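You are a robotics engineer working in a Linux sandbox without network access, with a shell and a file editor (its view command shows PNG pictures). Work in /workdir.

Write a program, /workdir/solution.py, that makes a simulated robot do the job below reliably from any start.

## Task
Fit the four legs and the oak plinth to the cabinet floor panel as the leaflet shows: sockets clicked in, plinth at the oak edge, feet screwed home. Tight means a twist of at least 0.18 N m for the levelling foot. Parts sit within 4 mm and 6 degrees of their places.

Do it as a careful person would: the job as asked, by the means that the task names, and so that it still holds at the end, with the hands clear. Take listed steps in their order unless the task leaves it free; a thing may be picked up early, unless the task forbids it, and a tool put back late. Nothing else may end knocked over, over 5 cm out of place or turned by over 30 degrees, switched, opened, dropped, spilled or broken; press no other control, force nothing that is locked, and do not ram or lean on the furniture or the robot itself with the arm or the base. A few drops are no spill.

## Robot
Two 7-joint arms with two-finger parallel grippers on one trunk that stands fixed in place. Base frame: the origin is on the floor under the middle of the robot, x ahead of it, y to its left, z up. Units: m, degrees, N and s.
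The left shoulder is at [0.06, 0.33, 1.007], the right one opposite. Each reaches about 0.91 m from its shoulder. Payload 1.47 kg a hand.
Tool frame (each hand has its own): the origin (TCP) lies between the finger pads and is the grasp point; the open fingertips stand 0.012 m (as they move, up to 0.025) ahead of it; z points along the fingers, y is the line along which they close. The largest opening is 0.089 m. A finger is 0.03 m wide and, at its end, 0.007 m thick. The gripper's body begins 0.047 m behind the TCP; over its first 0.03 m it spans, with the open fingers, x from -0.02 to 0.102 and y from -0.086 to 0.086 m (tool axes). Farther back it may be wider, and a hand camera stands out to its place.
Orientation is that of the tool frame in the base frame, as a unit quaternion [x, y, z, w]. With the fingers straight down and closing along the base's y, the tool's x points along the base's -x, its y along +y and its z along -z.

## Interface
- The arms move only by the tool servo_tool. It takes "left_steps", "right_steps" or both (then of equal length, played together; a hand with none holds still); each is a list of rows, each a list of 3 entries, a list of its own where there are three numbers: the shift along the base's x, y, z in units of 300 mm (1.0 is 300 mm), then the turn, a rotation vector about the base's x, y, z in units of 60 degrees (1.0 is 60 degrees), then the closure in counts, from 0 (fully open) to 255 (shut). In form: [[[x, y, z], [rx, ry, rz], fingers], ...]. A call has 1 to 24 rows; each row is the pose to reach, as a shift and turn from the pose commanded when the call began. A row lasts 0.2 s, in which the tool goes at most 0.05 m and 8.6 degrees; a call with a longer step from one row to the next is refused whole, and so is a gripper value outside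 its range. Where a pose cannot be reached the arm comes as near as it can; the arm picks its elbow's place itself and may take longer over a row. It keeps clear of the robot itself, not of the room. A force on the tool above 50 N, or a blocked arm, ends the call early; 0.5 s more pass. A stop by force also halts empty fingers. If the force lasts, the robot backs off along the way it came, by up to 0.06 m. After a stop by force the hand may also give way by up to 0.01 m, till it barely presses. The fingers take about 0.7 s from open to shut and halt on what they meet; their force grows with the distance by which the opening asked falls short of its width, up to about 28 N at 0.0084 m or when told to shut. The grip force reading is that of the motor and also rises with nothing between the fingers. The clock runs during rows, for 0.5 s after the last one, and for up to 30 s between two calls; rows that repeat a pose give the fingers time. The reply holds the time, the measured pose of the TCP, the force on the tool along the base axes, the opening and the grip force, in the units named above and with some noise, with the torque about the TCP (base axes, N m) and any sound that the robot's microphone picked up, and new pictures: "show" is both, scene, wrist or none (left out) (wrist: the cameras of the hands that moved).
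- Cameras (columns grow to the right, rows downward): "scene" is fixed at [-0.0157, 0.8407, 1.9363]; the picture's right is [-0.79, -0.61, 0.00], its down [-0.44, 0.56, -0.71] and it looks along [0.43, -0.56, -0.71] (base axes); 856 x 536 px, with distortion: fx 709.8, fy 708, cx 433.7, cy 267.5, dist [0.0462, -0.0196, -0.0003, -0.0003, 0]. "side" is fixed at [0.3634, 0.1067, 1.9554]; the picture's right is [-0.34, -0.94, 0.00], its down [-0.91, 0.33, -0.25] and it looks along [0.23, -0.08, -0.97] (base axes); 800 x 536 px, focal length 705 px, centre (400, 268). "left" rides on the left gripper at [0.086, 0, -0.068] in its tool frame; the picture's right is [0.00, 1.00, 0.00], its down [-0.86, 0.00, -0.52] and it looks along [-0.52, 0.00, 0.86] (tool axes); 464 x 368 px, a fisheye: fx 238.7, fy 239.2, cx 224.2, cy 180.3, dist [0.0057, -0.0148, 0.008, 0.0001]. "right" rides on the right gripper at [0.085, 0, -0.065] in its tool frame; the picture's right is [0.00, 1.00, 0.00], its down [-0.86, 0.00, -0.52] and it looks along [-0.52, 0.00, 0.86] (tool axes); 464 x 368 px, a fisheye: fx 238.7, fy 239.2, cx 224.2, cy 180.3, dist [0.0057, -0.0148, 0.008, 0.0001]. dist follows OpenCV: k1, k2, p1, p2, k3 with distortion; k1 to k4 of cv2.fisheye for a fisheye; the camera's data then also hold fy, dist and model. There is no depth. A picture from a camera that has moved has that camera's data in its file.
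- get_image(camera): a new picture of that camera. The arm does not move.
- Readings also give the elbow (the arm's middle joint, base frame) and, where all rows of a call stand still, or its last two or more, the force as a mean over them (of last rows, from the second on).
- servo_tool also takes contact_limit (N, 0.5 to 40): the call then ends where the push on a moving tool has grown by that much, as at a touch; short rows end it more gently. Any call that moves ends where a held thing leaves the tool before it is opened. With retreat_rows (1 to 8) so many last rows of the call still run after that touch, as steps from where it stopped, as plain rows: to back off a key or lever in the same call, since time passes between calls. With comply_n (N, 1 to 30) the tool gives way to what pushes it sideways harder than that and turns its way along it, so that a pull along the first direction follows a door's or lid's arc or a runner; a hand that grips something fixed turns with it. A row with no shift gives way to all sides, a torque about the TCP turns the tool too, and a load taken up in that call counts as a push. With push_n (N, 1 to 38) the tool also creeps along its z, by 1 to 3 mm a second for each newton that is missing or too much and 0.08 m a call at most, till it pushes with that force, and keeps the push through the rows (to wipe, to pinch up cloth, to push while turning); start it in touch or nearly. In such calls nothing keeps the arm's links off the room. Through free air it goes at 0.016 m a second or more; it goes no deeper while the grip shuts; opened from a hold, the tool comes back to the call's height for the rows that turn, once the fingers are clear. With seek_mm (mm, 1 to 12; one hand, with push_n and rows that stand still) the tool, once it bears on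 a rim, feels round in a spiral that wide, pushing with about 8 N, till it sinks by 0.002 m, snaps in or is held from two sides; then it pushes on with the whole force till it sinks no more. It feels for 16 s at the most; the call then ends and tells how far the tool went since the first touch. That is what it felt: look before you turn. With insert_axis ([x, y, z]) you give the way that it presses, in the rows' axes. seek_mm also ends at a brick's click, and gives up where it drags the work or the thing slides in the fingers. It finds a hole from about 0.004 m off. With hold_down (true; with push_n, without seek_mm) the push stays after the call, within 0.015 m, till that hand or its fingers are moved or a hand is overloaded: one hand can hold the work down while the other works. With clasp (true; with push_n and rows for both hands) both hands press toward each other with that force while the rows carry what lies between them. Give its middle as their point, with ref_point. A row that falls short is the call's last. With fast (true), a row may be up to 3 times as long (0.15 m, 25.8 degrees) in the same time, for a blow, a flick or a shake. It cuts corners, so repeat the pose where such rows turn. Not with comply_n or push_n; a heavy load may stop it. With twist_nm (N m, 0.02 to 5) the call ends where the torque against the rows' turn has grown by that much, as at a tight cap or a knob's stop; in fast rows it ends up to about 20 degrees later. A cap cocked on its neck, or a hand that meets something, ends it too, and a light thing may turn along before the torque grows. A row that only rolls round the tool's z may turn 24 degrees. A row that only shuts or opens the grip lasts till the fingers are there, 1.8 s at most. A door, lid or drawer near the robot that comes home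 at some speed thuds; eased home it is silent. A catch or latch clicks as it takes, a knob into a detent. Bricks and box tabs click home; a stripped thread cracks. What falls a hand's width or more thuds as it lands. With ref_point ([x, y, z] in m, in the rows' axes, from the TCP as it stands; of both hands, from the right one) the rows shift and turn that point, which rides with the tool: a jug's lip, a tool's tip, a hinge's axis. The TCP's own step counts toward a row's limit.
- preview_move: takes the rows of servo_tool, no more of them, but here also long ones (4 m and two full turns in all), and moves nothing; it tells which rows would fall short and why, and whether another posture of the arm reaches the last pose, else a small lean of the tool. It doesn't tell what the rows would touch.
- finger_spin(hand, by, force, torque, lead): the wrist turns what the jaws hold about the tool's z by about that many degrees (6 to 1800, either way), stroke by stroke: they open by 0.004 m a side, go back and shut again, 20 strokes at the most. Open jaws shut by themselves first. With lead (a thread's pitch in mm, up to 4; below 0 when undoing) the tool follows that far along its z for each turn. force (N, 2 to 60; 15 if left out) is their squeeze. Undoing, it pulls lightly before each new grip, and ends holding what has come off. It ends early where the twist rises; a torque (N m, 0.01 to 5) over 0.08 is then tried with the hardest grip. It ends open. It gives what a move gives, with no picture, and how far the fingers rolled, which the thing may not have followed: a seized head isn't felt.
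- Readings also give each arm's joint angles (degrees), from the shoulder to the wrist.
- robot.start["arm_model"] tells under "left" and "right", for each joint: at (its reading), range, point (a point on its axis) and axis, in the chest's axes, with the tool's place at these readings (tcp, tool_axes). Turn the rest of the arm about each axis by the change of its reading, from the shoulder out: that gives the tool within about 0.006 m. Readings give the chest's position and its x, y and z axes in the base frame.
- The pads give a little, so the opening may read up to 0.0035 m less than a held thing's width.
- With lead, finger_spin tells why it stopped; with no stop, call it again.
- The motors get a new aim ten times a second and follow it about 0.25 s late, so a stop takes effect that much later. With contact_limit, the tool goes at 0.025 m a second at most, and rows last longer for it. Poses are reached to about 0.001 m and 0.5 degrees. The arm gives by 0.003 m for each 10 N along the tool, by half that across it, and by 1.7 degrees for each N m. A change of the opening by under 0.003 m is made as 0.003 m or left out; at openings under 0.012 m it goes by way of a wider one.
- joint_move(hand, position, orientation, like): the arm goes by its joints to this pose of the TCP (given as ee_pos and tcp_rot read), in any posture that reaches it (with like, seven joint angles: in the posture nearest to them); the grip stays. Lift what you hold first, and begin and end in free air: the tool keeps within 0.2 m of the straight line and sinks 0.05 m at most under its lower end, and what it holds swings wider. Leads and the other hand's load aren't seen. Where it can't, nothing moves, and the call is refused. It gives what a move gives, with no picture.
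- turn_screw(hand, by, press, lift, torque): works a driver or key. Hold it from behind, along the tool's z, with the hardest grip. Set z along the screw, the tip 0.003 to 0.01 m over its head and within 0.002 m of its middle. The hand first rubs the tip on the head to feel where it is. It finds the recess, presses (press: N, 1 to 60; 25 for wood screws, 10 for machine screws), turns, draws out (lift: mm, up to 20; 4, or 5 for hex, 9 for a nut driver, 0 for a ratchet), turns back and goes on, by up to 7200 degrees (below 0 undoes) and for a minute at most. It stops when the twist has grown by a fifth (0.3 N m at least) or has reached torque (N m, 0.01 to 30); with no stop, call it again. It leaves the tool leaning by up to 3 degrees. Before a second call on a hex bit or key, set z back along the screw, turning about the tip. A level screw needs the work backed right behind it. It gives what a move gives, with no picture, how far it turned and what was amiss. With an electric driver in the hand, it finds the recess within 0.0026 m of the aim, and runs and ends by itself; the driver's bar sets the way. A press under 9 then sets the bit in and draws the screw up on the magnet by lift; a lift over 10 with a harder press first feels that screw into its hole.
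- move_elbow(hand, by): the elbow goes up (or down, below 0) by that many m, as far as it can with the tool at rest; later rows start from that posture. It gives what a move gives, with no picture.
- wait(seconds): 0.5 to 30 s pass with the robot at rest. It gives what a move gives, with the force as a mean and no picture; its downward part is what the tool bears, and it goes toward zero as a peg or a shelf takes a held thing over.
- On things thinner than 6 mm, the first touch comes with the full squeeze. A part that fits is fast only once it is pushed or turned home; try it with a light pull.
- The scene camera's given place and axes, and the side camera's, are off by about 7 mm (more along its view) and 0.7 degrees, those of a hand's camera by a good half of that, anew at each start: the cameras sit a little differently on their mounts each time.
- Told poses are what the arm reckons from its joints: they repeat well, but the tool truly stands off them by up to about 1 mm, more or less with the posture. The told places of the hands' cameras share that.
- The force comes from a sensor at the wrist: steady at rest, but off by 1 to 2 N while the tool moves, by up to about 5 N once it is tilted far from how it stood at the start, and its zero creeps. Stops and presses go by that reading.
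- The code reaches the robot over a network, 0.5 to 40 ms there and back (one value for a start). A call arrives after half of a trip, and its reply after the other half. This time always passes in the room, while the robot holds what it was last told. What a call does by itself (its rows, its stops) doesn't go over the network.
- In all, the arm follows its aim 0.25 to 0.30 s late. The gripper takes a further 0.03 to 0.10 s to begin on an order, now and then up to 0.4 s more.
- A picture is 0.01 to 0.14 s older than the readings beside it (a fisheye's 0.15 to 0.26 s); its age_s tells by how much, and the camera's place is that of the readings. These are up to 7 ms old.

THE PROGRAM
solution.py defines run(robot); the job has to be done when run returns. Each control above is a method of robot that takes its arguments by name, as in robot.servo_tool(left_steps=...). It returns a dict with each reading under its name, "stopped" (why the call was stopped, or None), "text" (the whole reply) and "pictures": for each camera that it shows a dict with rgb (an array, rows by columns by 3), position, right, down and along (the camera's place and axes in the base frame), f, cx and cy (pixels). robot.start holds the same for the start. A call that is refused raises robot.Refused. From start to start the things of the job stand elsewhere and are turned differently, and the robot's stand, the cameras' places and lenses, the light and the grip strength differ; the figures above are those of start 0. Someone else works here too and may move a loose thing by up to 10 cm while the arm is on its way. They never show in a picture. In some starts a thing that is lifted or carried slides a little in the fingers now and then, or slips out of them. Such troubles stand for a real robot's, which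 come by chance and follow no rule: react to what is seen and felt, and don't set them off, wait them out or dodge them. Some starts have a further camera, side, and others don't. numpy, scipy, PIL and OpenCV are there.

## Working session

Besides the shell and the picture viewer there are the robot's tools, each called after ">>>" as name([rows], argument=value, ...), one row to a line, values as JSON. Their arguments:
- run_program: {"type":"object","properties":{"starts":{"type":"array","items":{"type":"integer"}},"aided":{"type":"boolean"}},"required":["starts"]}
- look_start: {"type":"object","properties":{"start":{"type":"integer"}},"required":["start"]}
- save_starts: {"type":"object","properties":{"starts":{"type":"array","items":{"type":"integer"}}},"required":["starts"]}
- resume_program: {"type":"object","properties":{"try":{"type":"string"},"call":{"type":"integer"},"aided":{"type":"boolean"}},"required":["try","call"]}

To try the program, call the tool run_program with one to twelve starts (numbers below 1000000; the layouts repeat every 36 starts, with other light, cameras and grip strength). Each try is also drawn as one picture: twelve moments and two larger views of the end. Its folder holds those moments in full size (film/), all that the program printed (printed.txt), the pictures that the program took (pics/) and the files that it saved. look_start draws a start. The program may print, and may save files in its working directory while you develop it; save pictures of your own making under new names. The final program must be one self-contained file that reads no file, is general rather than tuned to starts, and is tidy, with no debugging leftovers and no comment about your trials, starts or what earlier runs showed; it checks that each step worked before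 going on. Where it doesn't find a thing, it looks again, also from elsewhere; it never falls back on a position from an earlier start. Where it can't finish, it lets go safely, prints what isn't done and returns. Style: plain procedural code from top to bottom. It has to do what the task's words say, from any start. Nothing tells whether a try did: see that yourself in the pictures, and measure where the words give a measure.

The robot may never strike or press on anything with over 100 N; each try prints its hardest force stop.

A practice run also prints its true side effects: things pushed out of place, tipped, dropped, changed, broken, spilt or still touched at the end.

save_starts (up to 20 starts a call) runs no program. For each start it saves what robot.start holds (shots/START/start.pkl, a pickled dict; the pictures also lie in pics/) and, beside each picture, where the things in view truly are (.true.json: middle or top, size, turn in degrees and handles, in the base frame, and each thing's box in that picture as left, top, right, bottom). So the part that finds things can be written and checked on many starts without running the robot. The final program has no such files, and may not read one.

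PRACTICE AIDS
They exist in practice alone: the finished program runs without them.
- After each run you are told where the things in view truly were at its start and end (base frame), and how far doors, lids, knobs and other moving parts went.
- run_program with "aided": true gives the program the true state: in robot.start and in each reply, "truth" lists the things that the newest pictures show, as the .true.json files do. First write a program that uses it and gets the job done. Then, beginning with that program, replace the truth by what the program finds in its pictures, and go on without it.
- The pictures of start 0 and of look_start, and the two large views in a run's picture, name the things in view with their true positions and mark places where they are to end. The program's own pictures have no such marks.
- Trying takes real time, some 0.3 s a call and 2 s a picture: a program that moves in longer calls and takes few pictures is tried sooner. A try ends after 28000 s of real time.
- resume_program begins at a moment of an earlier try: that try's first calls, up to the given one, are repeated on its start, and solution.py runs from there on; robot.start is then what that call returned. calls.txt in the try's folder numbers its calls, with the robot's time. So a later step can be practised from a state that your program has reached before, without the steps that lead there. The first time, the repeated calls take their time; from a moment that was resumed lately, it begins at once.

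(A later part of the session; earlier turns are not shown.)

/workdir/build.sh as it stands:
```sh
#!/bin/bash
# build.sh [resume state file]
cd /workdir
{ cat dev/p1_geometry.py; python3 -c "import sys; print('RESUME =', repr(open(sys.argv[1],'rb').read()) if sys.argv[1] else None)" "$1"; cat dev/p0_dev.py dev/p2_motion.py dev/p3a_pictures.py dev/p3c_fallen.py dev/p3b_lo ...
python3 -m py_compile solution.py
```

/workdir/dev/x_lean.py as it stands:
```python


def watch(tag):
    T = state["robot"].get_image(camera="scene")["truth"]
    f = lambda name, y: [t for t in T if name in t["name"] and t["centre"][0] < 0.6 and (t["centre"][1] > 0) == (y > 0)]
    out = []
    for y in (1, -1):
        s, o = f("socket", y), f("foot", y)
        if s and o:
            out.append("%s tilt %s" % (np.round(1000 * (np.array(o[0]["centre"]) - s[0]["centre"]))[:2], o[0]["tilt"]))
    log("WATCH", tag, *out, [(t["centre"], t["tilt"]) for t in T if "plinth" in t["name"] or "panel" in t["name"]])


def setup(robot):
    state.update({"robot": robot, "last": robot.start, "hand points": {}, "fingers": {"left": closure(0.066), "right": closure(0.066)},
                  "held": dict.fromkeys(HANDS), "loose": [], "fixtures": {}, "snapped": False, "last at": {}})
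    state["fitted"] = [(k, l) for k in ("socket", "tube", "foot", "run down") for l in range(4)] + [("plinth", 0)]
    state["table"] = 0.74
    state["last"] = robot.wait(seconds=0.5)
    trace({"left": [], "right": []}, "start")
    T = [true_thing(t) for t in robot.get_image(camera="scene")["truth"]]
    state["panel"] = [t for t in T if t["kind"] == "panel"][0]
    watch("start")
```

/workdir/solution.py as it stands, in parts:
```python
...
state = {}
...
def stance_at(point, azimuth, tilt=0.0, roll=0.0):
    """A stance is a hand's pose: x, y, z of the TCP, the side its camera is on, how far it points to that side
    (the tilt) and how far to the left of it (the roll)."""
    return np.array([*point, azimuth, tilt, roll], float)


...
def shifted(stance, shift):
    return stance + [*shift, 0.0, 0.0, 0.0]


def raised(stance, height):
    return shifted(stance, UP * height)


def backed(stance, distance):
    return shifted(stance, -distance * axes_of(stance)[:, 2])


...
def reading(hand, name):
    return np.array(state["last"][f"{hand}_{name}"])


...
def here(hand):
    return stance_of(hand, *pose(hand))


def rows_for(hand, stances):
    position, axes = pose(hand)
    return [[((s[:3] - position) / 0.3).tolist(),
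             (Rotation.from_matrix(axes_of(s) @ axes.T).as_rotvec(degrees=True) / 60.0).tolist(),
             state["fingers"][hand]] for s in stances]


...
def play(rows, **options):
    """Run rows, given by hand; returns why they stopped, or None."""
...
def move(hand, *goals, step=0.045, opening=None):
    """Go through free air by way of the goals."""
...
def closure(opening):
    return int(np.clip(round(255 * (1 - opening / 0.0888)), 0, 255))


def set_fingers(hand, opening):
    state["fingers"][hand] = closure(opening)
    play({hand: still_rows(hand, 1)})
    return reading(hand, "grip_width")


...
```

```bash
cd /workdir && cut -c1-150 runs/045_start192/log.txt | sed "s/\['stops.*//" | head -50
```

```text
  #1 t=808.4 L n=0 [0.5805 0.4294 1.0068 10.8 0.1 -0.4] F [-0.9, -0.3, -0.3] Tz 0.0 w 0.0441 g 0.0 start  
  #1 t=808.4 R n=0 [0.5767 -0.1205 0.8276 120.1 87.8 0.1] F [3.6, -3.1, 6.0] Tz 0.16 w 0.0435 g 0.1 start  
WATCH start [-6. -1.] tilt 4 [-2.  0.] tilt 1 [([0.631, -0.017, 0.749], 0), ([0.554, -0.018, 0.798], 1)]
  #2 t=809.9 R n=1 [0.5754 -0.1196 0.8265 119.9 87.8 0.2] F [2.3, -1.9, 4.7] Tz 0.07 w 0.0297 g 27.9   
WATCH closed [0. 0.] tilt 0 [-2.  0.] tilt 0 [([0.631, -0.017, 0.749], 0), ([0.556, -0.016, 0.798], 1)]
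  #3 t=814.3 L n=15 [0.5710 -0.1118 0.9221 -39.8 15.0 0.1] F [-1.1, -0.3, -0.3] Tz 0.02 w 0.066 g 0.1   
  #4 t=817.3 L n=5 [0.5708 -0.1121 0.8798 -40.2 15.0 0.1] F [-0.8, -0.5, -0.7] Tz 0.02 w 0.066 g 0.2 cont=5.0  
  #5 t=818.2 L n=2 [0.5707 -0.1119 0.8806 -39.8 15.0 0.1] F [-0.8, -0.5, -0.5] Tz 0.02 w 0.066 g 0.0   
  #6 t=819.7 L n=1 [0.5705 -0.1122 0.8810 -39.8 15.0 0.1] F [-0.9, -0.9, -0.3] Tz 0.03 w 0.0537 g 27.8   
  #7 t=820.7 L n=2 [0.5705 -0.1122 0.8809 -45.7 15.0 -0.0] F [-1.1, -1.1, -0.4] Tz 0.18 w 0.0537 g 28.1   
  #8 t=821.6 L n=2 [0.5706 -0.1122 0.8809 -51.3 15.0 0.1] F [-1.1, -0.8, -0.3] Tz 0.26 w 0.0537 g 27.7   
  #9 t=822.6 L n=2 [0.5706 -0.1122 0.8809 -57.3 15.0 -0.1] F [-1.0, -0.9, -0.2] Tz 0.33 w 0.0537 g 28.0   
  #10 t=823.5 L n=2 [0.5707 -0.1122 0.8809 -63.3 15.0 -0.1] F [-1.8, -0.5, -0.3] Tz 0.36 w 0.0537 g 27.4   
TWIST 0.33999999999999997
  #11 t=824.5 L n=1 [0.5709 -0.1121 0.8811 -63.7 15.0 -0.2] F [-0.9, -0.3, -0.4] Tz 0.04 w 0.0663 g 0.1   
  #12 t=824.5 R n=0 [0.5757 -0.1193 0.8265 119.8 87.9 0.2] F [2.9, -1.4, 4.7] Tz 0.07 w 0.0291 g 27.2   
WATCH twisted [0. 0.] tilt 0 [-1.  1.] tilt 0 [([0.631, -0.017, 0.749], 0), ([0.556, -0.016, 0.798], 1)]
  #13 t=825.7 L n=3 [0.5710 -0.1122 0.9214 -63.8 15.2 -0.0] F [-1.0, -0.4, -0.6] Tz 0.03 w 0.0663 g 0.2   
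  #14 t=829.6 L n=17 [0.5799 0.4306 1.0069 10.7 -0.1 0.0] F [-0.9, -0.2, -0.7] Tz -0.01 w 0.0663 g 0.0   
  #15 t=831.0 R n=1 [0.5759 -0.1188 0.8272 119.9 87.9 0.3] F [2.7, 1.2, 2.1] Tz 0.04 w 0.0435 g 0.2   
WATCH opened [-1.  0.] tilt 0 [-8. -1.] tilt 5 [([0.631, -0.017, 0.749], 0), ([0.554, -0.017, 0.799], 1)]
  #16 t=833.4 R n=9 [0.6003 -0.1637 0.9269 120.2 87.6 -0.1] F [0.9, -0.5, -0.1] Tz 0.08 w 0.0441 g 0.1   
WATCH out [-1. -7.] tilt 4 [-2. -6.] tilt 4 [([0.631, -0.017, 0.749], 0), ([0.556, -0.02, 0.798], 0)]
```

```bash
cd /workdir && ./build.sh && cat dev/x_lean.py >> solution.py && cat >> solution.py <<'EOF'


def run(robot):
    setup(robot)
    h = "right"
    state["fingers"][h] = closure(0.044)
    hold = backed(stance_at([0.572, -0.112, 0.758 + 0.0685], 120, 88), 0.012)
    def go(s, tag):
        play({h: rows_for(h, [s, s, s])})
        print(tag, here(h)[:3].round(4), reading(h, "wrist_force"), reading(h, "grip_width"))
    go(shifted(hold, [0.004, 0.002, 0.005]), "clear")
    set_fingers(h, 0.038)
    for dz in (3, 1, 0, -1, -2, -3):
        go(raised(hold, dz / 1000), "w38 dz %d" % dz)
    go(raised(hold, 0.004), "up")
    watch("up")
    for w in (0.041, 0.044, 0.047):
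        set_fingers(h, w)
        go(raised(hold, 0.004), "w")
        watch("w %.3f" % w)
    set_fingers(h, 0.038)
    move(h, backed(raised(hold, 0.004), 0.05), step=0.02)
    cv2.imwrite("near.png", robot.get_image(camera="right")["pictures"]["right"]["rgb"][..., ::-1])
    watch("out")
EOF
```

```text
(no output)
```

>>> resume_program(try="044_start192", call=431, aided=true)

```text
start 192: the program ran to its end; ended at 827 s after 26 calls; force stops 0; side effects: none; picture: runs/046_start192/film.png
truly, at the start (base frame, m): cabinet floor panel middle [0.674, -0.08, 0.749], turned -99.0 degrees; leg tube middle [0.664, 0.127, 0.787], turned -107.0 degrees; leg tube middle [0.559, 0.173, 0.787], turned -125.0 degrees; leg tube middle [0.596, 0.243, 0.787], turned -103.0 degrees; leg tube middle [0.584, 0.311, 0.787], turned -97.0 degrees; oak plinth middle [0.715, -0.419, 0.788], turned 0.0 degrees; leg socket middle [0.682, 0.283, 0.766], turned -90.0 degrees; levelling foot middle [0.588, -0.341, 0.757], turned -92.0 degrees; leg socket middle [0.682, 0.197, 0.766], turned -90.0 degrees; levelling foot middle [0.661, -0.317, 0.757], turned -83.0 degrees; leg socket middle [0.768, 0.283, 0.766], turned -90.0 degrees; levelling foot middle [0.742, -0.342, 0.757], turned -89.0 degrees; leg socket middle [0.768, 0.197, 0.766], turned -90.0 degrees; levelling foot middle [0.895, -0.313, 0.757], turned -60.0 degrees
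truly, at the end (base frame, m): cabinet floor panel middle [0.631, -0.017, 0.749], turned -90.0 degrees; leg tube middle [0.569, 0.078, 0.811], turned 176.0 degrees; leg tube middle [0.696, -0.111, 0.811], turned 121.0 degrees; leg tube middle [0.694, 0.079, 0.811], turned 149.0 degrees; leg tube middle [0.571, -0.112, 0.811], turned 174.0 degrees; oak plinth middle [0.555, -0.018, 0.798], turned -89.0 degrees; leg socket middle [0.57, 0.078, 0.766], turned -108.0 degrees; levelling foot middle [0.569, 0.078, 0.86], turned -125.0 degrees; leg socket middle [0.694, 0.079, 0.766], turned -55.0 degrees; levelling foot middle [0.696, -0.111, 0.86], turned -129.0 degrees; leg socket middle [0.572, -0.112, 0.766], turned -122.0 degrees; levelling foot middle [0.571, -0.112, 0.86], turned -129.0 degrees; leg socket middle [0.696, -0.111, 0.766], turned -68.0 degrees; levelling foot middle [0.694, 0.079, 0.86], turned -141.0 degrees; leaflet middle [0.97, -0.012, 0.873], turned -80.0 degrees
clear [ 0.58   -0.1194  0.8284] [ 0.7 -0.6 -0.1] 0.0441
w38 dz 3 [ 0.578  -0.1221  0.8297] [ 1.1 -0.4 -0.3] 0.0375
w38 dz 1 [ 0.5781 -0.1221  0.8291] [ 0.9 -0.6  0.2] 0.0381
w38 dz 0 [ 0.5781 -0.1227  0.8268] [ 0.9 -1.5  1.9] 0.0381
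w38 dz -1 [ 0.5782 -0.1228  0.8267] [ 1.1 -1.4  3. ] 0.0381
w38 dz -2 [ 0.5787 -0.1225  0.8263] [ 1.8 -3.5  6.6] 0.0381
w38 dz -3 [ 0.5784 -0.1228  0.8267] [ 2.6 -3.5 10.5] 0.0381
up [ 0.5772 -0.1222  0.8267] [ 1.8 -2.   3.4] 0.0381
w [ 0.5774 -0.1225  0.8293] [ 1.  -0.6  0. ] 0.0408
w [ 0.5778 -0.1226  0.831 ] [ 1.  -0.5  0.2] 0.0441
w [ 0.5778 -0.1226  0.8305] [ 1.4 -0.5 -0.2] 0.0468
```

```bash
cd /workdir && grep WATCH runs/046_start192/log.txt; python3 -c "
import cv2,numpy as np
a=cv2.imread('runs/046_start192/near.png')
cv2.imwrite('tmp/o.png',cv2.resize((255*(a/255.)**0.6).astype(np.uint8)[100:330,80:380],None,fx=3,fy=3,interpolation=cv2.INTER_CUBIC))"
```

```text
WATCH start [-6. -1.] tilt 4 [-2.  0.] tilt 1 [([0.631, -0.017, 0.749], 0), ([0.554, -0.018, 0.798], 1)]
WATCH up [-3.  0.] tilt 2 [-1.  0.] tilt 0 [([0.631, -0.017, 0.749], 0), ([0.555, -0.018, 0.798], 0)]
WATCH w 0.041 [-3.  0.] tilt 2 [-1.  0.] tilt 0 [([0.631, -0.017, 0.749], 0), ([0.555, -0.018, 0.798], 0)]
WATCH w 0.044 [-3.  0.] tilt 2 [-1.  0.] tilt 0 [([0.631, -0.017, 0.749], 0), ([0.555, -0.018, 0.798], 0)]
WATCH w 0.047 [-5.  0.] tilt 3 [-3.  0.] tilt 2 [([0.631, -0.017, 0.749], 0), ([0.554, -0.018, 0.798], 1)]
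WATCH out [-1.  0.] tilt 0 [-1.  0.] tilt 0 [([0.631, -0.017, 0.749], 0), ([0.555, -0.018, 0.798], 0)]
```

View /workdir/tmp/o.png

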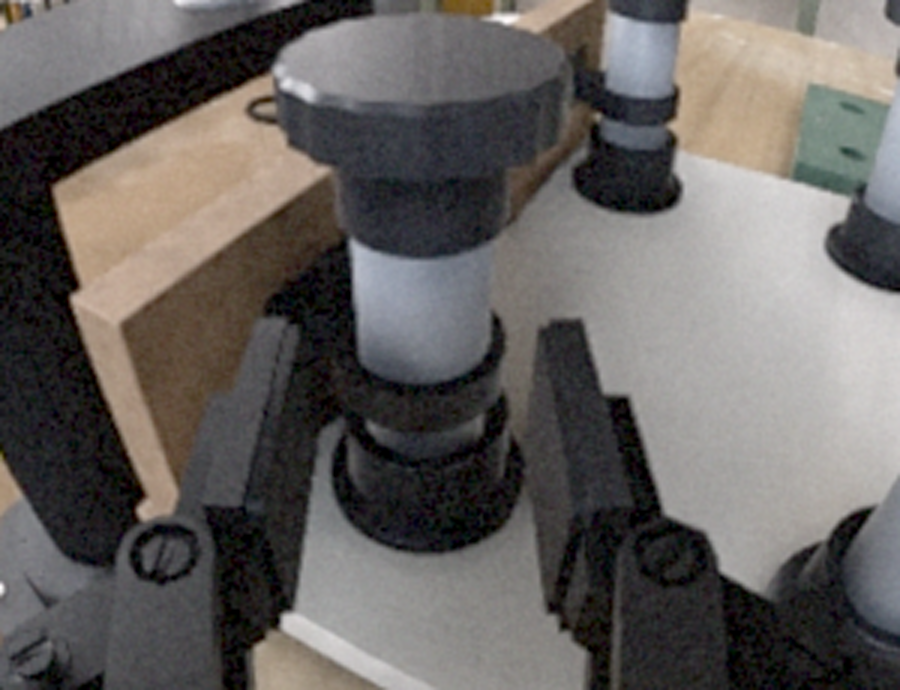

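```bash
cd /workdir && grep -n "^def refine" -A32 dev/p3a_pictures.py; grep -h "SEEN spun\|SEEN placed" runs/0[23]*/log.txt | awk '{print $2}' | sort | uniq -c; grep -h -B1 "SEEN placed" runs/035*/log.txt runs/028*/log.txt 2>/dev/null| grep SEEN | cut -c1-120 | head -24
```

```text
177:def refine(item, views, others, reaches=(6.0, 3.0, 2.0), height=False):
178-    """Fit a thing to its edges in the pictures; returns it, with the number of points that fit and their share."""
179-    free = np.array([1.0, 1.0, height, 0.0 if item["kind"] in SHAPES else 400.0]) * 0.001
180-    for reach in reaches:
181-        seats = fitted_parts(panel=item) if item["kind"] == "panel" else []
182-        edges = [find_edges(view, item, others + seats, reach) for view in views]
183-
184-        def residuals(change):
185-            moved = displaced(item, change[:4] * free)
186-            misfits = [misfit(v, moved, e) - change[4] for v, e in zip(views, edges)]
187-            return np.concatenate(misfits + [change * [0.1, 0.1, 0.1, 0.1, 3.0]])
188-
189-        fit = least_squares(residuals, np.zeros(5), loss="cauchy", f_scale=reach / 4)
190-        item = displaced(item, fit.x[:4] * free)
191-    good = int((np.abs(fit.fun[:-5]) < 1.3).sum())
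192-    return item, good, good / max(sum(len(e[0]) for e in edges), 1)
193-
194-
195-def fit_mounts(views):
196-    """Work out how the hands' cameras really sit, along with the panel's place, from several views of the panel."""
197-    for reach in (10.0, 6.0, 3.0, 2.0):
198-        panel = state["panel"]
199-        edges = [find_edges(view, panel, state["loose"] + fitted_parts(), reach) for view in views]
200-        before = np.concatenate([state["mount"][hand] for hand in HANDS])
201-
202-        def residuals(values):
203-            mounts, moved = dict(zip(HANDS, values[:12].reshape(2, 6))), displaced(panel, values[12:16] * [1, 1, 1, 400])
204-            misfits = [misfit(v, moved, e, mounts[v["hand"]]) - values[16] for v, e in zip(views, edges)]
205-            return np.concatenate(misfits + [values[:12] * 100])
206-
207-        fit = least_squares(residuals, np.r_[before, np.zeros(5)], loss="cauchy", f_scale=reach / 4, x_scale=0.001)
208-        state["mount"] = dict(zip(HANDS, fit.x[:12].reshape(2, 6)))
209-        state["panel"] = displaced(panel, fit.x[12:16] * [1, 1, 1, 400])
     44 placed
     44 spun
SEEN panel panel [ 0.6327 -0.0176  0.7583] -0.6 134 1.00 err [-0.3 -1.6  0.3] 0.4
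SEEN placed foot [ 0.5712 -0.1118  0.8513] 0.0 56 1.00 err [ 0.2 -0.8 -0.7] 0.0
SEEN panel panel [ 0.6325 -0.0172  0.7583] -0.7 182 1.00 err [-0.5 -1.2  0.3] 0.3
SEEN placed foot [ 0.6956 -0.1132  0.8513] 0.0 57 1.00 err [ 0.6 -1.2 -0.7] 0.0
SEEN panel panel [ 0.6308 -0.0172  0.7583] -0.5 182 1.00 err [-2.2 -1.2  0.3] 0.5
SEEN placed foot [0.6972 0.0777 0.8513] 0.0 55 1.00 err [-0.8 -0.3 -0.7] 0.0
SEEN panel panel [ 0.6311 -0.0168  0.7583] -0.5 273 0.99 err [-1.9 -0.8  0.3] 0.5
SEEN placed foot [0.5729 0.0785 0.8513] 0.0 52 0.93 err [-0.1 -0.5 -0.7] 0.0
```

```bash
cd /workdir && cat dev/p4_steps.py
```

```text
# ---------------------------------------------------------------- what stands where

def count(kind):
    return sum(k == kind for k, _ in state["fitted"])


def free_legs(kind):
    return [leg for leg in range(WANTED[kind]) if (kind, leg) not in state["fitted"]]


def panel_turn():
    return heading(state["panel"]["axes"][:, 0])


def seat_of(kind, leg, panel=None):
    """A part as it sits on the panel."""
    panel = panel or state["panel"]
    if kind == "plinth":
        return thing(kind, to_world(panel, [HOLES[0, 0] - RING_AHEAD, 0, 0]), panel["axes"])
    height = FOOT_HOME if kind == "foot" and ("run down", leg) in state["fitted"] else SEAT[kind]
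    return thing(kind, to_world(panel, HOLES[leg] + UP * height))


def fitted_parts(but_leg=None, panel=None):
    return [seat_of(kind, leg, panel) for kind, leg in state["fitted"]
            if kind in WANTED and (leg != but_leg or kind == "plinth")]


def obstacles(but_part=None, but_leg=None):
    loose = [p for p in state["loose"] if p is not but_part]
    return [state["panel"], *state["fixtures"].values(), *fitted_parts(but_leg), *loose]


def room_round(part, things):
    points = np.vstack(lumps(part))[::3]
    return min([distance_to(item, points).min() for item in things] + [1.0])


def inland(points):
    """How far points lie within that part of the table on which the things first stood."""
    return -(points[..., :2] @ state["table edges"][:, :2].T + state["table edges"][:, 2]).max(-1)


def is_seated(part, leg):
    return is_among(part["place"], [seat_of(part["kind"], leg)["place"]])


def foot_top(leg):
    return seat_of("foot", leg)["place"] + UP * SHAPES["foot"][-1][2]


# ---------------------------------------------------------------- planning

def best_of(hand, stances, kind, width, things):
    """The stance that is best for room and reach, after its score; that is below 0 where none will do."""
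    best = (-1.0, None)
    for stance in stances:
        if any((np.abs(stance - tried) < [0.006, 0.006, 0.006, 12, 12, 12]).all() for tried in state["failed grasps"]):
            continue
        swing = abs(wrap(stance[3] - bearing(hand, stance[:3])))
        spare = min(spare_reach(hand, s) for s in (stance, raised(stance, RISE[kind]), drawn_off(stance, RISE[kind])))
        bonus = 0.3 * min(spare, 0.02) + 1e-4 * min(wrist_bend(hand, stance), 15) - 2e-5 * swing - 1e-4 * abs(stance[4])
        if swing <= 135 and spare >= 0.004 and 0.03 + bonus > best[0] and wrist_bend(hand, aloft(hand, stance)) >= 10:
            gap = min(clearance(drawn_off(stance, h), width + PLAY, things) for h in (0.0, 0.03, RISE[kind]))
            score = min(gap, 0.015) + 0.015 + bonus
            if gap > 0.003 and score > best[0]:
                best = (score, stance)
    return best


def all_round(hand, point, tilt, step=10):
    return [stance_at(point, bearing(hand, point) + swing, tilt) for swing in sorted(range(-110, 111, step), key=abs)]


def holds_for(kind):
    """The ways to hold a part, as stances in its own frame."""
    points = product([0], (0, -0.025, 0.025), (0.050, 0.062, 0.074)) if kind == "plinth" else [UP * GRIP_HEIGHT[kind]]
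    sides = (-90, 90) if kind == "plinth" else (0,)
    return [stance_at(point, side, tilt) for point, side, tilt in product(points, sides, (0, 15, 25, 32, 39, 46))]


def best_stance(hand, part, hold, things):
    """The stance for a hold on a part, after its score; a round part may be held from any side."""
    kind, point = part["kind"], to_world(part, hold[:3])
    stances = all_round(hand, point, hold[4]) if kind in SHAPES else [stance_of(hand, point, part["axes"] @ axes_of(hold))]
    score, stance = best_of(hand, stances, kind, GRIP_WIDTH[kind], things)
    return score - 0.2 * np.linalg.norm(hold[:3] - UP * GRIP_HEIGHT[kind]), stance


def plan_carry(kind):
    """The hand, the part to take next, the stances at both ends and its leg; None where no part can be brought."""
    parts = [p for p in state["loose"] if p["kind"] == kind and (kind == "plinth" or lean_of(p) < 5)]
    legs = free_legs(kind)
    plans = {(i, j): (0.0, None) for i in range(len(parts)) for j in range(len(legs))}
    pairs = [(i, j) for i, j in plans
             if room_round(seat_of(kind, legs[j]), [p for p in state["loose"] if p is not parts[i]]) > 0.005]
    pairs = [(i, j) for i, j in pairs if is_seated(parts[i], legs[j])] or pairs
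    for hand, hold in product(HANDS, holds_for(kind)) if pairs else ():
        grasps = [best_stance(hand, part, hold, obstacles(but_part=part)) for part in parts]
        places = [best_stance(hand, seat_of(kind, leg), hold, obstacles(but_leg=leg)) for leg in legs]
        for i, j in pairs:
            score, stances = min(grasps[i][0], places[j][0]), (grasps[i][1], places[j][1])
            if score > plans[i, j][0] and ("stray" not in parts[i] or can_visit(hand, *stances)):
                plans[i, j] = (score, (hand, parts[i], *stances, legs[j]))
    pairings = [[plans[pair] for pair in enumerate(order)] for order in permutations(range(len(legs)), len(parts))]
    pairing = max(pairings, key=lambda chosen: sum(score + (score > 0) for score, _ in chosen))
    return max(pairing, key=lambda plan: plan[0], default=(0.0, None))[1]


def pinches(hand, part, turn):
    """Ways to pinch a fallen part along the line about which it has tipped, the surest first.

    Each is a stance, the width, and the hand's tilt once it has turned the part so far towards the upright."""
    kind, things, ways = part["kind"], obstacles(but_part=part), []
    sides = range(0, 180, 20) if lean_of(part) > 160 else [heading(part["axes"][:, 2])]
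    for (point, width, most), side, way, tilt in product(PINCHES[kind], sides, (1, -1), TILTS):
        stance, turned = stance_at(to_world(part, point), side + 90 - 90 * way, tilt), tilt + way * turn
        for short in np.arange(0.0, most + 0.001, 0.004) if TILTS[0] <= turned <= TILTS[-1] else ():
            grasp = stance_of(hand, backed(stance, short)[:3], axes_of(stance))
            if clearance(grasp, width + 0.010, [part]) > 0.003 and best_of(hand, [grasp], kind, width, things)[0] > 0:
                ways.append((short + 2e-4 * abs(tilt + turned - 30), grasp, width, turned))
                break
    return [way[1:] for way in sorted(ways, key=lambda way: way[0])]


def free_stance(hand, part, grasp, width, tilt):
    """A stance at this tilt in which a pinched part rests on the table with the most room round it, or None."""
    load, things = in_hand(part, grasp[:3], axes_of(grasp)), obstacles(but_part=part)
    spots = table_grid(0.03).reshape(-1, 3) + UP * state["table"]
    room = np.min([distance_to(item, spots) for item in things] + [inland(spots)], axis=0)
    height = -np.vstack(lumps(out_of_hand(load, 0 * UP, axes_of(stance_at(UP, 0, tilt)))))[:, 2].min()
    cost = 0.2 * np.linalg.norm(spots - shoulder(hand), axis=1) - np.minimum(room, 0.08)
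    for k in sorted(np.flatnonzero(room > 0.03), key=cost.item):
        spot = spots[k] + UP * height
        for stance in all_round(hand, spot, tilt, 22):
            placed = out_of_hand(load, spot, axes_of(stance))
            if (inland(middle_of(placed)) > 0.03 and best_of(hand, [stance], part["kind"], width, things)[0] > 0.025
                    and room_round(placed, things) > 0.015):
                return stance
    return None


def plan_righting(parts):
    """The hand, one of the fallen parts, the stances in which it is pinched and set down, and the width; or None.

    A part that is upside down is first laid on its side, and one that is hemmed in is first moved as it lies."""
    for share, part in product((1, 0), parts):
        turn = share * (lean_of(part) if lean_of(part) < 110 else 95)
        for hand in sorted(HANDS, key=lambda h: np.linalg.norm(shoulder(h) - part["place"])):
            for grasp, width, tilt in pinches(hand, part, turn)[:8]:
                place = free_stance(hand, part, grasp, width, tilt)
                if place is not None and can_visit(hand, grasp, place):
                    return hand, part, grasp, place, width
    return None


def moved_panel(change, share=1.0):
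    return displaced(state["panel"], share * np.asarray(change))


def plan_slide():
    """The shift and turn that take the panel nearest to the work place without its meeting anything."""
    wanted = np.array([*(WORK_PLACE - state["panel"]["place"][:2]), 0.0, -panel_turn()])
    corners = np.array([(1, 1), (1, -1), (-1, -1), (-1, 1), (1, 1)]) * PANEL_HALF
    rim = np.vstack([np.linspace([*a, -0.004], [*b, -0.004], 30) for a, b in zip(corners, corners[1:])])
    others = state["loose"] + list(state["fixtures"].values())

    def room(change, share):
        return min([distance_to(item, to_world(moved_panel(change, share), rim)).min() for item in others] + [0.012])

    changes = [wanted * [x, y, 0, turn] for x in (1, 0.75, 0.5, 0) for y in (1, 0.66, 0.33, 0) for turn in (1, 0.5, 0)]
    for change in sorted(changes, key=lambda c: np.linalg.norm((wanted - c) * [1, 1, 0, 0.002])):
        if all(room(change, share) > room(change, 0.0) - 0.003 for share in (0.25, 0.5, 0.75, 1.0)):
            return change


def plan_hold(leg):
    """The stance in which a hand holds a tube from the side, clear of the plinth; None where it is out of reach."""
    holder, point = HANDS[leg % 2], to_world(state["panel"], HOLES[leg] + UP * 0.0678)
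    for swing in (120, 116, 112) if leg < 2 else (95, 90, 85, 80):
        hold = backed(stance_at(point, panel_turn() - SIDE[holder] * swing, 88), 0.012)
        if spare_reach(holder, backed(hold, 0.05)) > 0.010:
            return hold
    return None


def plan_turning(turner, leg, hold):
    """The stance in which a hand can twist a foot, clear of the other hand that holds its tube."""
    point, things, best = foot_top(leg) + UP * 0.004, obstacles(but_leg=leg), (0.0, None)
    for tilt in (15, 22, 30, 38):
        for azimuth in range(-130, 131, 10):
            sweep = [stance_at(point, azimuth - a, tilt) for a in (0, 20, 40)]
            if min(spare_reach(turner, raised(s, 0.04)) for s in sweep) > 0.008:
                gap = min(min(hands_gap(s, 0.066, hold, 0.03), clearance(s, 0.066, things) + 0.01) for s in sweep)
                best = max(best, (gap + 2e-4 * (38 - tilt), sweep[0]), key=lambda b: b[0])
    if best[1] is None:
        raise Trouble("there is no room to twist a foot")
    return best[1]


# ---------------------------------------------------------------- handling

def take(hand, part, grasp, width):
    kind, before = part["kind"], dict(part)
    travel(hand, drawn_off(grasp, RISE[kind]), width + PLAY)
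    move(hand, drawn_off(grasp, LOOK_FROM[kind]))
    look_for_part(hand, part)
    grasp = carried(grasp, before, part)
    state["failed grasps"].append(grasp)
    if feel(hand, grasp):
        raise Trouble(f"the hand met something on its way down to the {kind}")
    settle(hand, grasp)
    look_for_part(hand, part)
    if abs(set_fingers(hand, 0.0) - width) > 0.004:
        raise Trouble(f"the fingers did not close on the {kind}")
    state["failed grasps"].pop()
    state["held"][hand] = dict(in_hand(part, *pose(hand)), width=width, grasp=grasp)
    state["loose"] = [p for p in state["loose"] if p is not part]


def lift(hand):
    part = state["held"][hand]
    move(hand, raised(part["grasp"], RISE[part["kind"]]), step=0.02)


def let_go(hand):
    part, state["held"][hand] = state["held"][hand], None
    set_fingers(hand, part["width"] + PLAY)
    move(hand, within_reach(hand, drawn_off(here(hand), RISE[part["kind"]])), step=0.025)


def set_down(hand, place):
    travel(hand, raised(place, RISE[state["held"][hand]["kind"]]))
    move(hand, raised(place, 0.055))
    feel(hand, raised(place, -0.008), 4.0)
    press(hand, 8.0, 5)
    press(hand, 1.0, 4)
    let_go(hand)


def bring(hand, kind, place):
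    """Carry the held part over its seat, as the panel is seen now; returns the stance in which it would sit."""
    behind, before = -0.003 * place[4] * turn_about(UP, place[3])[:, 0], state["panel"]
    travel(hand, aloft(hand, shifted(place, behind)))
    view = take_picture(hand)
    sag = look_for_sag(view) if kind == "plinth" else 0.0
    look_for_panel(view)
    place = raised(carried(place, before, state["panel"]), sag)
    over = raised(place, LEAD_IN[kind] + 0.020)
    move(hand, aloft(hand, place), raised(place, RISE[kind]), over, step=0.03)
    settle(hand, over)
    return place


def is_fast(hand):
    """Try the held part with a light pull."""
    start, slack = here(hand), reading(hand, "wrist_force")[2]
    feel(hand, raised(start, 0.004), 3.0)
    pull = slack - reading(hand, "wrist_force")[2]
    feel(hand, start, 10.0)
    return pull > 3.0


def insert(hand, kind, place):
    state["snapped"] = False
    entered = place[2] + min(0.6 * LEAD_IN[kind], 0.015)
    for limit in (4.0, 7.0, 10.0):
        if here(hand)[2] > entered:
            feel(hand, raised(place, -0.003), limit)
    if here(hand)[2] > entered + 0.002:
        press(hand, 9.0, 4, seek_mm=6)
    if here(hand)[2] > entered + 0.002:
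        if kind == "foot":  # its thread may have caught, so that it would pull the tube out with it
            settle(hand, raised(place, here(hand)[2] - place[2]))
            let_go(hand)
        raise Trouble(f"the {kind} does not seem to have gone in")
    for force in (30.0, 38.0) if kind == "socket" else (10.0,):
        if not state["snapped"]:
            press(hand, force, 7 if kind == "socket" else 4)
    press(hand, 1.0, 4)
    log("inserted", kind, "off", here(hand) - place, state["snapped"])  # DEV
    if kind == "socket" and not (state["snapped"] or is_fast(hand)):
        raise Trouble("the socket did not click in")
    if kind != "socket" and here(hand)[2] < place[2] - 0.004:
        raise Trouble(f"the {kind} has missed its seat")


def slide_panel():
    """Slide the panel towards the work place by its two front legs, one in each hand; returns whether it went."""
    kind, change = "foot" if count("plinth") else "tube" if count("tube") else "socket", plan_slide()
    handles = {("run down" if kind == "foot" else kind, leg) for leg in (0, 1)}
    if np.linalg.norm(change * [1, 1, 0, 0.003]) < 0.012 or not handles <= set(state["fitted"]):
        return False

    def stances(share):
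        panel = moved_panel(change, share)
        points, turn = to_world(panel, HOLES[:2] + UP * SLIDE_HEIGHT[kind]), heading(panel["axes"][:, 0])
        return {hand: stance_at(point, turn - 35 * SIDE[hand], 22) for hand, point in zip(HANDS, points)}

    for hand in HANDS:
        move(hand, aloft(hand, here(hand)))
    for hand in sorted(HANDS, key=lambda h: np.linalg.norm(here(h)[:3] - state["panel"]["place"])):
        goal = stances(0.0)[hand]
        cross(hand, raised(goal, RISE[kind]), GRIP_WIDTH[kind] + PLAY)
        if feel(hand, goal):
            raise Trouble(f"the {hand} hand met something on its way down to the leg")
    if any(abs(set_fingers(hand, 0.0) - GRIP_WIDTH[kind]) > 0.004 for hand in HANDS):
        raise Trouble("the fingers did not close on the leg")
    steps = [stances(0.5 - 0.5 * np.cos(np.pi * k / 14)) for k in range(1, 15)]
    play({hand: rows_for(hand, [s[hand] for s in steps]) for hand in HANDS})
    state["panel"] = moved_panel(change)
    for hand in HANDS:
        set_fingers(hand, GRIP_WIDTH[kind] + PLAY)
    for hand in HANDS:
        move(hand, aloft(hand, here(hand)), step=0.03)
    park("left")
    look_for_panel(take_picture("right"))
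    return True


def centre_panel():
    """Slide the panel till it is seen at the work place, or as near to it as there is room."""
    for _ in range(3):
        if not slide_panel():
            return


# ---------------------------------------------------------------- the steps

def stand_up(parts):
    """Bring one of some fallen parts nearer to standing free; returns whether there was a way to."""
    plan = plan_righting(parts)
    if plan:
        hand, part, grasp, place, width = plan
        log("PLAN righting", part["kind"], hand, grasp, place, width)  # DEV
        take(hand, part, grasp, width)
        lift(hand)
        set_down(hand, place)
    return bool(plan)


def fit_part(kind):
    """Bring one more part of this kind to its seat, or stand up one that has fallen: at once if it lies on the panel."""
    parts = [part for part in state["loose"] if part["kind"] == kind]
    fallen = [part for part in parts if lean_of(part) > 5]
    if not parts:
        raise Trouble(f"no loose {kind} is to be seen")
    if kind == "plinth":
        centre_panel()
    elif stand_up([part for part in fallen if room_round(part, [state["panel"]]) < 0.003]):
        return
    plan = plan_carry(kind)
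    if not plan and stand_up(fallen):
        return
    plan = plan or (slide_panel() and plan_carry(kind))
    if not plan:
        raise Trouble(f"no {kind} can be brought to its place")
    hand, part, grasp, place, leg = plan
    log("PLAN", kind, leg, hand, grasp, place)  # DEV
    take(hand, part, grasp, GRIP_WIDTH[kind])
    if not is_seated(part, leg):
        lift(hand)
        place = bring(hand, kind, place)
    insert(hand, kind, place)
    state["fitted"].append((kind, leg))
    let_go(hand)


def run_down(leg):
    """Spin a foot down its thread with one hand, bearing on it so that the tube stays."""
    hand = HANDS[leg % 2]
    ahead = bearing(hand, foot_top(leg))
    travel(hand, aloft(hand, stance_at(foot_top(leg), ahead + 60.0)), 0.067)
    view = take_picture(hand)
    look_for_panel(view)
    report("placed", *refine(seat_of("foot", leg), [view], []))  # DEV
    if refine(seat_of("foot", leg), [view], [])[2] < 0.4:
        state["fitted"].remove(("foot", leg))
        raise Trouble("a foot is not on its tube any more")
    start = stance_at(foot_top(leg), ahead + 120.0)
    move(hand, raised(start, 0.04))
    if feel(hand, start):
        raise Trouble("the hand met something on its way down to the foot")
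    settle(hand, start)
    turns = [[0, 0, -k * 23.5 / 60] for k in range(11)]
    rows = [[[0, 0, 0], turn, 255] for turn in turns[:1] + turns]
    rows += [[[0, 0, 0], turn, closure(0.067)] for turn in turns[::-1]]
    for _ in range(5):
        play({hand: rows}, push_n=12.0)
    move(hand, within_reach(hand, raised(here(hand), 0.05)), step=0.025)
    view = take_picture(hand)
    look_for_panel(view)
    foot, good, _ = refine(thing("foot", to_world(state["panel"], HOLES[leg] + UP * FOOT_HOME)), [view], [], height=True)
    report("spun", foot, good, _)  # DEV
    if good < 20 or to_local(state["panel"], foot["place"])[2] > FOOT_HOME + 0.003:
        raise Trouble("the foot has not gone down its thread")
    state["fitted"].append(("run down", leg))


def twist(turner, start):
    """Turn a foot in small steps, stroke by stroke, till it bears enough of a twist; returns that twist."""
    for _ in range(12):
        slack = reading(turner, "ft_torque")[2]
        if abs(set_fingers(turner, 0.0) - GRIP_WIDTH["foot"]) > 0.004:
            raise Trouble("the fingers did not close on the foot")
        most = 0.0
        for _ in range(7):
            if most < ENOUGH_TWIST:
                play({turner: [[[0, 0, 0], [0, 0, -6 / 60], 255]] * 2})
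                most = max(most, reading(turner, "ft_torque")[2] - slack)
        log("TWIST", most)  # DEV
        set_fingers(turner, 0.066)
        if most >= ENOUGH_TWIST:
            return most
        move(turner, start)
    raise Trouble("the foot does not get tight")


def grip_tube(holder, hold):
    """The fingers just fit between the plinth's ring and the foot's skirt; the opening tells if they are on either."""
    for height in (0.0, -0.002, 0.002):
        settle(holder, raised(hold, height))
        if -0.003 < set_fingers(holder, 0.0) - GRIP_WIDTH["tube"] < 0.0013:
            return
        set_fingers(holder, 0.046)
    raise Trouble("the fingers did not close on the tube")


def tighten(leg):
    """Hold a tube from the side with one hand and screw its foot home with the other."""
    holder, turner = HANDS[leg % 2], HANDS[1 - leg % 2]
    if not count("tight") and any(plan_hold(other) is None for other in range(4)):
        slide_panel()
    hold = plan_hold(leg)
    if hold is None:
        raise Trouble("a tube is out of reach")
    start, back = plan_turning(turner, leg, hold), backed(hold, 0.05)
    if here(holder)[4] < 60:
        travel(holder, stance_at(back[:3] + UP * 0.12, back[3], 30), 0.044)
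    move(holder, raised(back, 0.10))
    lift_elbow(holder)
    move(holder, raised(back, 0.03))
    if feel(holder, back) or feel(holder, hold):
        raise Trouble("the hand met something on its way to the tube")
    grip_tube(holder, hold)
    cross(turner, raised(start, 0.04), 0.066)
    if feel(turner, start):
        raise Trouble("the hand met something on its way down to the foot")
    settle(turner, start)
    torque = twist(turner, start)
    print(f"Foot {leg + 1} is tight at {torque:.2f} N m.")
    state["fitted"].append(("tight", leg))
    move(turner, raised(here(turner), 0.04), step=0.02)
    park(turner)
    set_fingers(holder, 0.044)
    move(holder, back, raised(back, 0.10), step=0.02)
    if leg >= 2:
        move(holder, stance_at(back[:3] + UP * 0.12, back[3], 30))


def next_step():
    for kind, wanted in WANTED.items():
        if count(kind) < wanted:
            return fit_part(kind)
    if count("run down") < 4:
        return run_down([leg for leg in (1, 3, 2, 0) if ("run down", leg) not in state["fitted"]][0])
    return tighten([leg for leg in (0, 2, 1, 3) if ("tight", leg) not in state["fitted"]][0])


def back_off():
    """Get both hands out of the work, empty."""
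    for hand in HANDS:
        if not state["held"][hand] and state["fingers"][hand] == 255:
            set_fingers(hand, reading(hand, "grip_width") + 0.014)
    for hand in sorted(HANDS, key=lambda h: here(h)[4]):
        stance = here(hand)
        if abs(stance[5]) > 5:
            move(hand, within_reach(hand, drawn_off(stance, 0.05)), step=0.02)
        if stance[4] > TILTS[-1] + 3:
            park(OTHER[hand])
            back = within_reach(hand, backed(stance, 0.05))
            move(hand, back, raised(back, 0.10), stance_at(back[:3] + UP * 0.12, back[3], 30), step=0.02)
        if here(hand)[2] < state["table"] + TRAVEL_HEIGHT - 0.02:
            move(hand, aloft(hand, here(hand)), step=0.025)
    for hand in HANDS:
        if state["held"][hand]:
            set_down(hand, state["held"][hand]["grasp"])
        park(hand)


def run(robot):
    state.clear()
    state.update({"robot": robot, "last": robot.start, "hand points": {}, "fingers": dict.fromkeys(HANDS, 0),
                  "held": dict.fromkeys(HANDS), "fitted": [], "loose": [], "fixtures": {}, "snapped": False,
                  "cameras set": False, "last at": {}, "doubted": [], "failed grasps": []})
    state["table"] = shoulder("left")[2] - TRAVEL_HEIGHT - 0.03
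    setbacks, lost = 0, True
    lost = not resumed()  # DEV
    try:
        for hand in sorted(HANDS, key=lambda h: -SIDE[h] * reading(h, "ee_pos")[1]):
            if not lost: break  # DEV
            unfold(hand)
    except robot.Refused as refusal:
        print(refusal)
    while count("tight") < 4 and setbacks < 8:
        done = len(state["fitted"])
        try:
            if lost:
                back_off()
                survey()
            checkpoint(len(state["fitted"]))  # DEV
            if len(state["fitted"]) >= DEV["stop"]: return  # DEV
            next_step()
            lost = len(state["fitted"]) == done
        except (Trouble, robot.Refused) as trouble:
            print(f"{trouble}; looking again")
            log("TROUBLE", trouble)  # DEV
            lost = True
        except Exception as error:  # DEV
            import traceback  # DEV
            log(traceback.format_exc())  # DEV
            print("ERROR", repr(error))  # DEV
            return  # DEV
        setbacks = setbacks + 1 if lost else 0
    try:
        back_off()
    except (Trouble, robot.Refused) as trouble:
        print(trouble)
    for kind, wanted in WANTED.items():
        if count(kind) < wanted:
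            print(f"Not done: {wanted - count(kind)} x {kind} still to be fitted.")
    if count("tight") < 4:
        print(f"Not done: {4 - count('tight')} x foot still to be screwed home.")
    else:
        print("All four legs and the plinth are fitted.")
```

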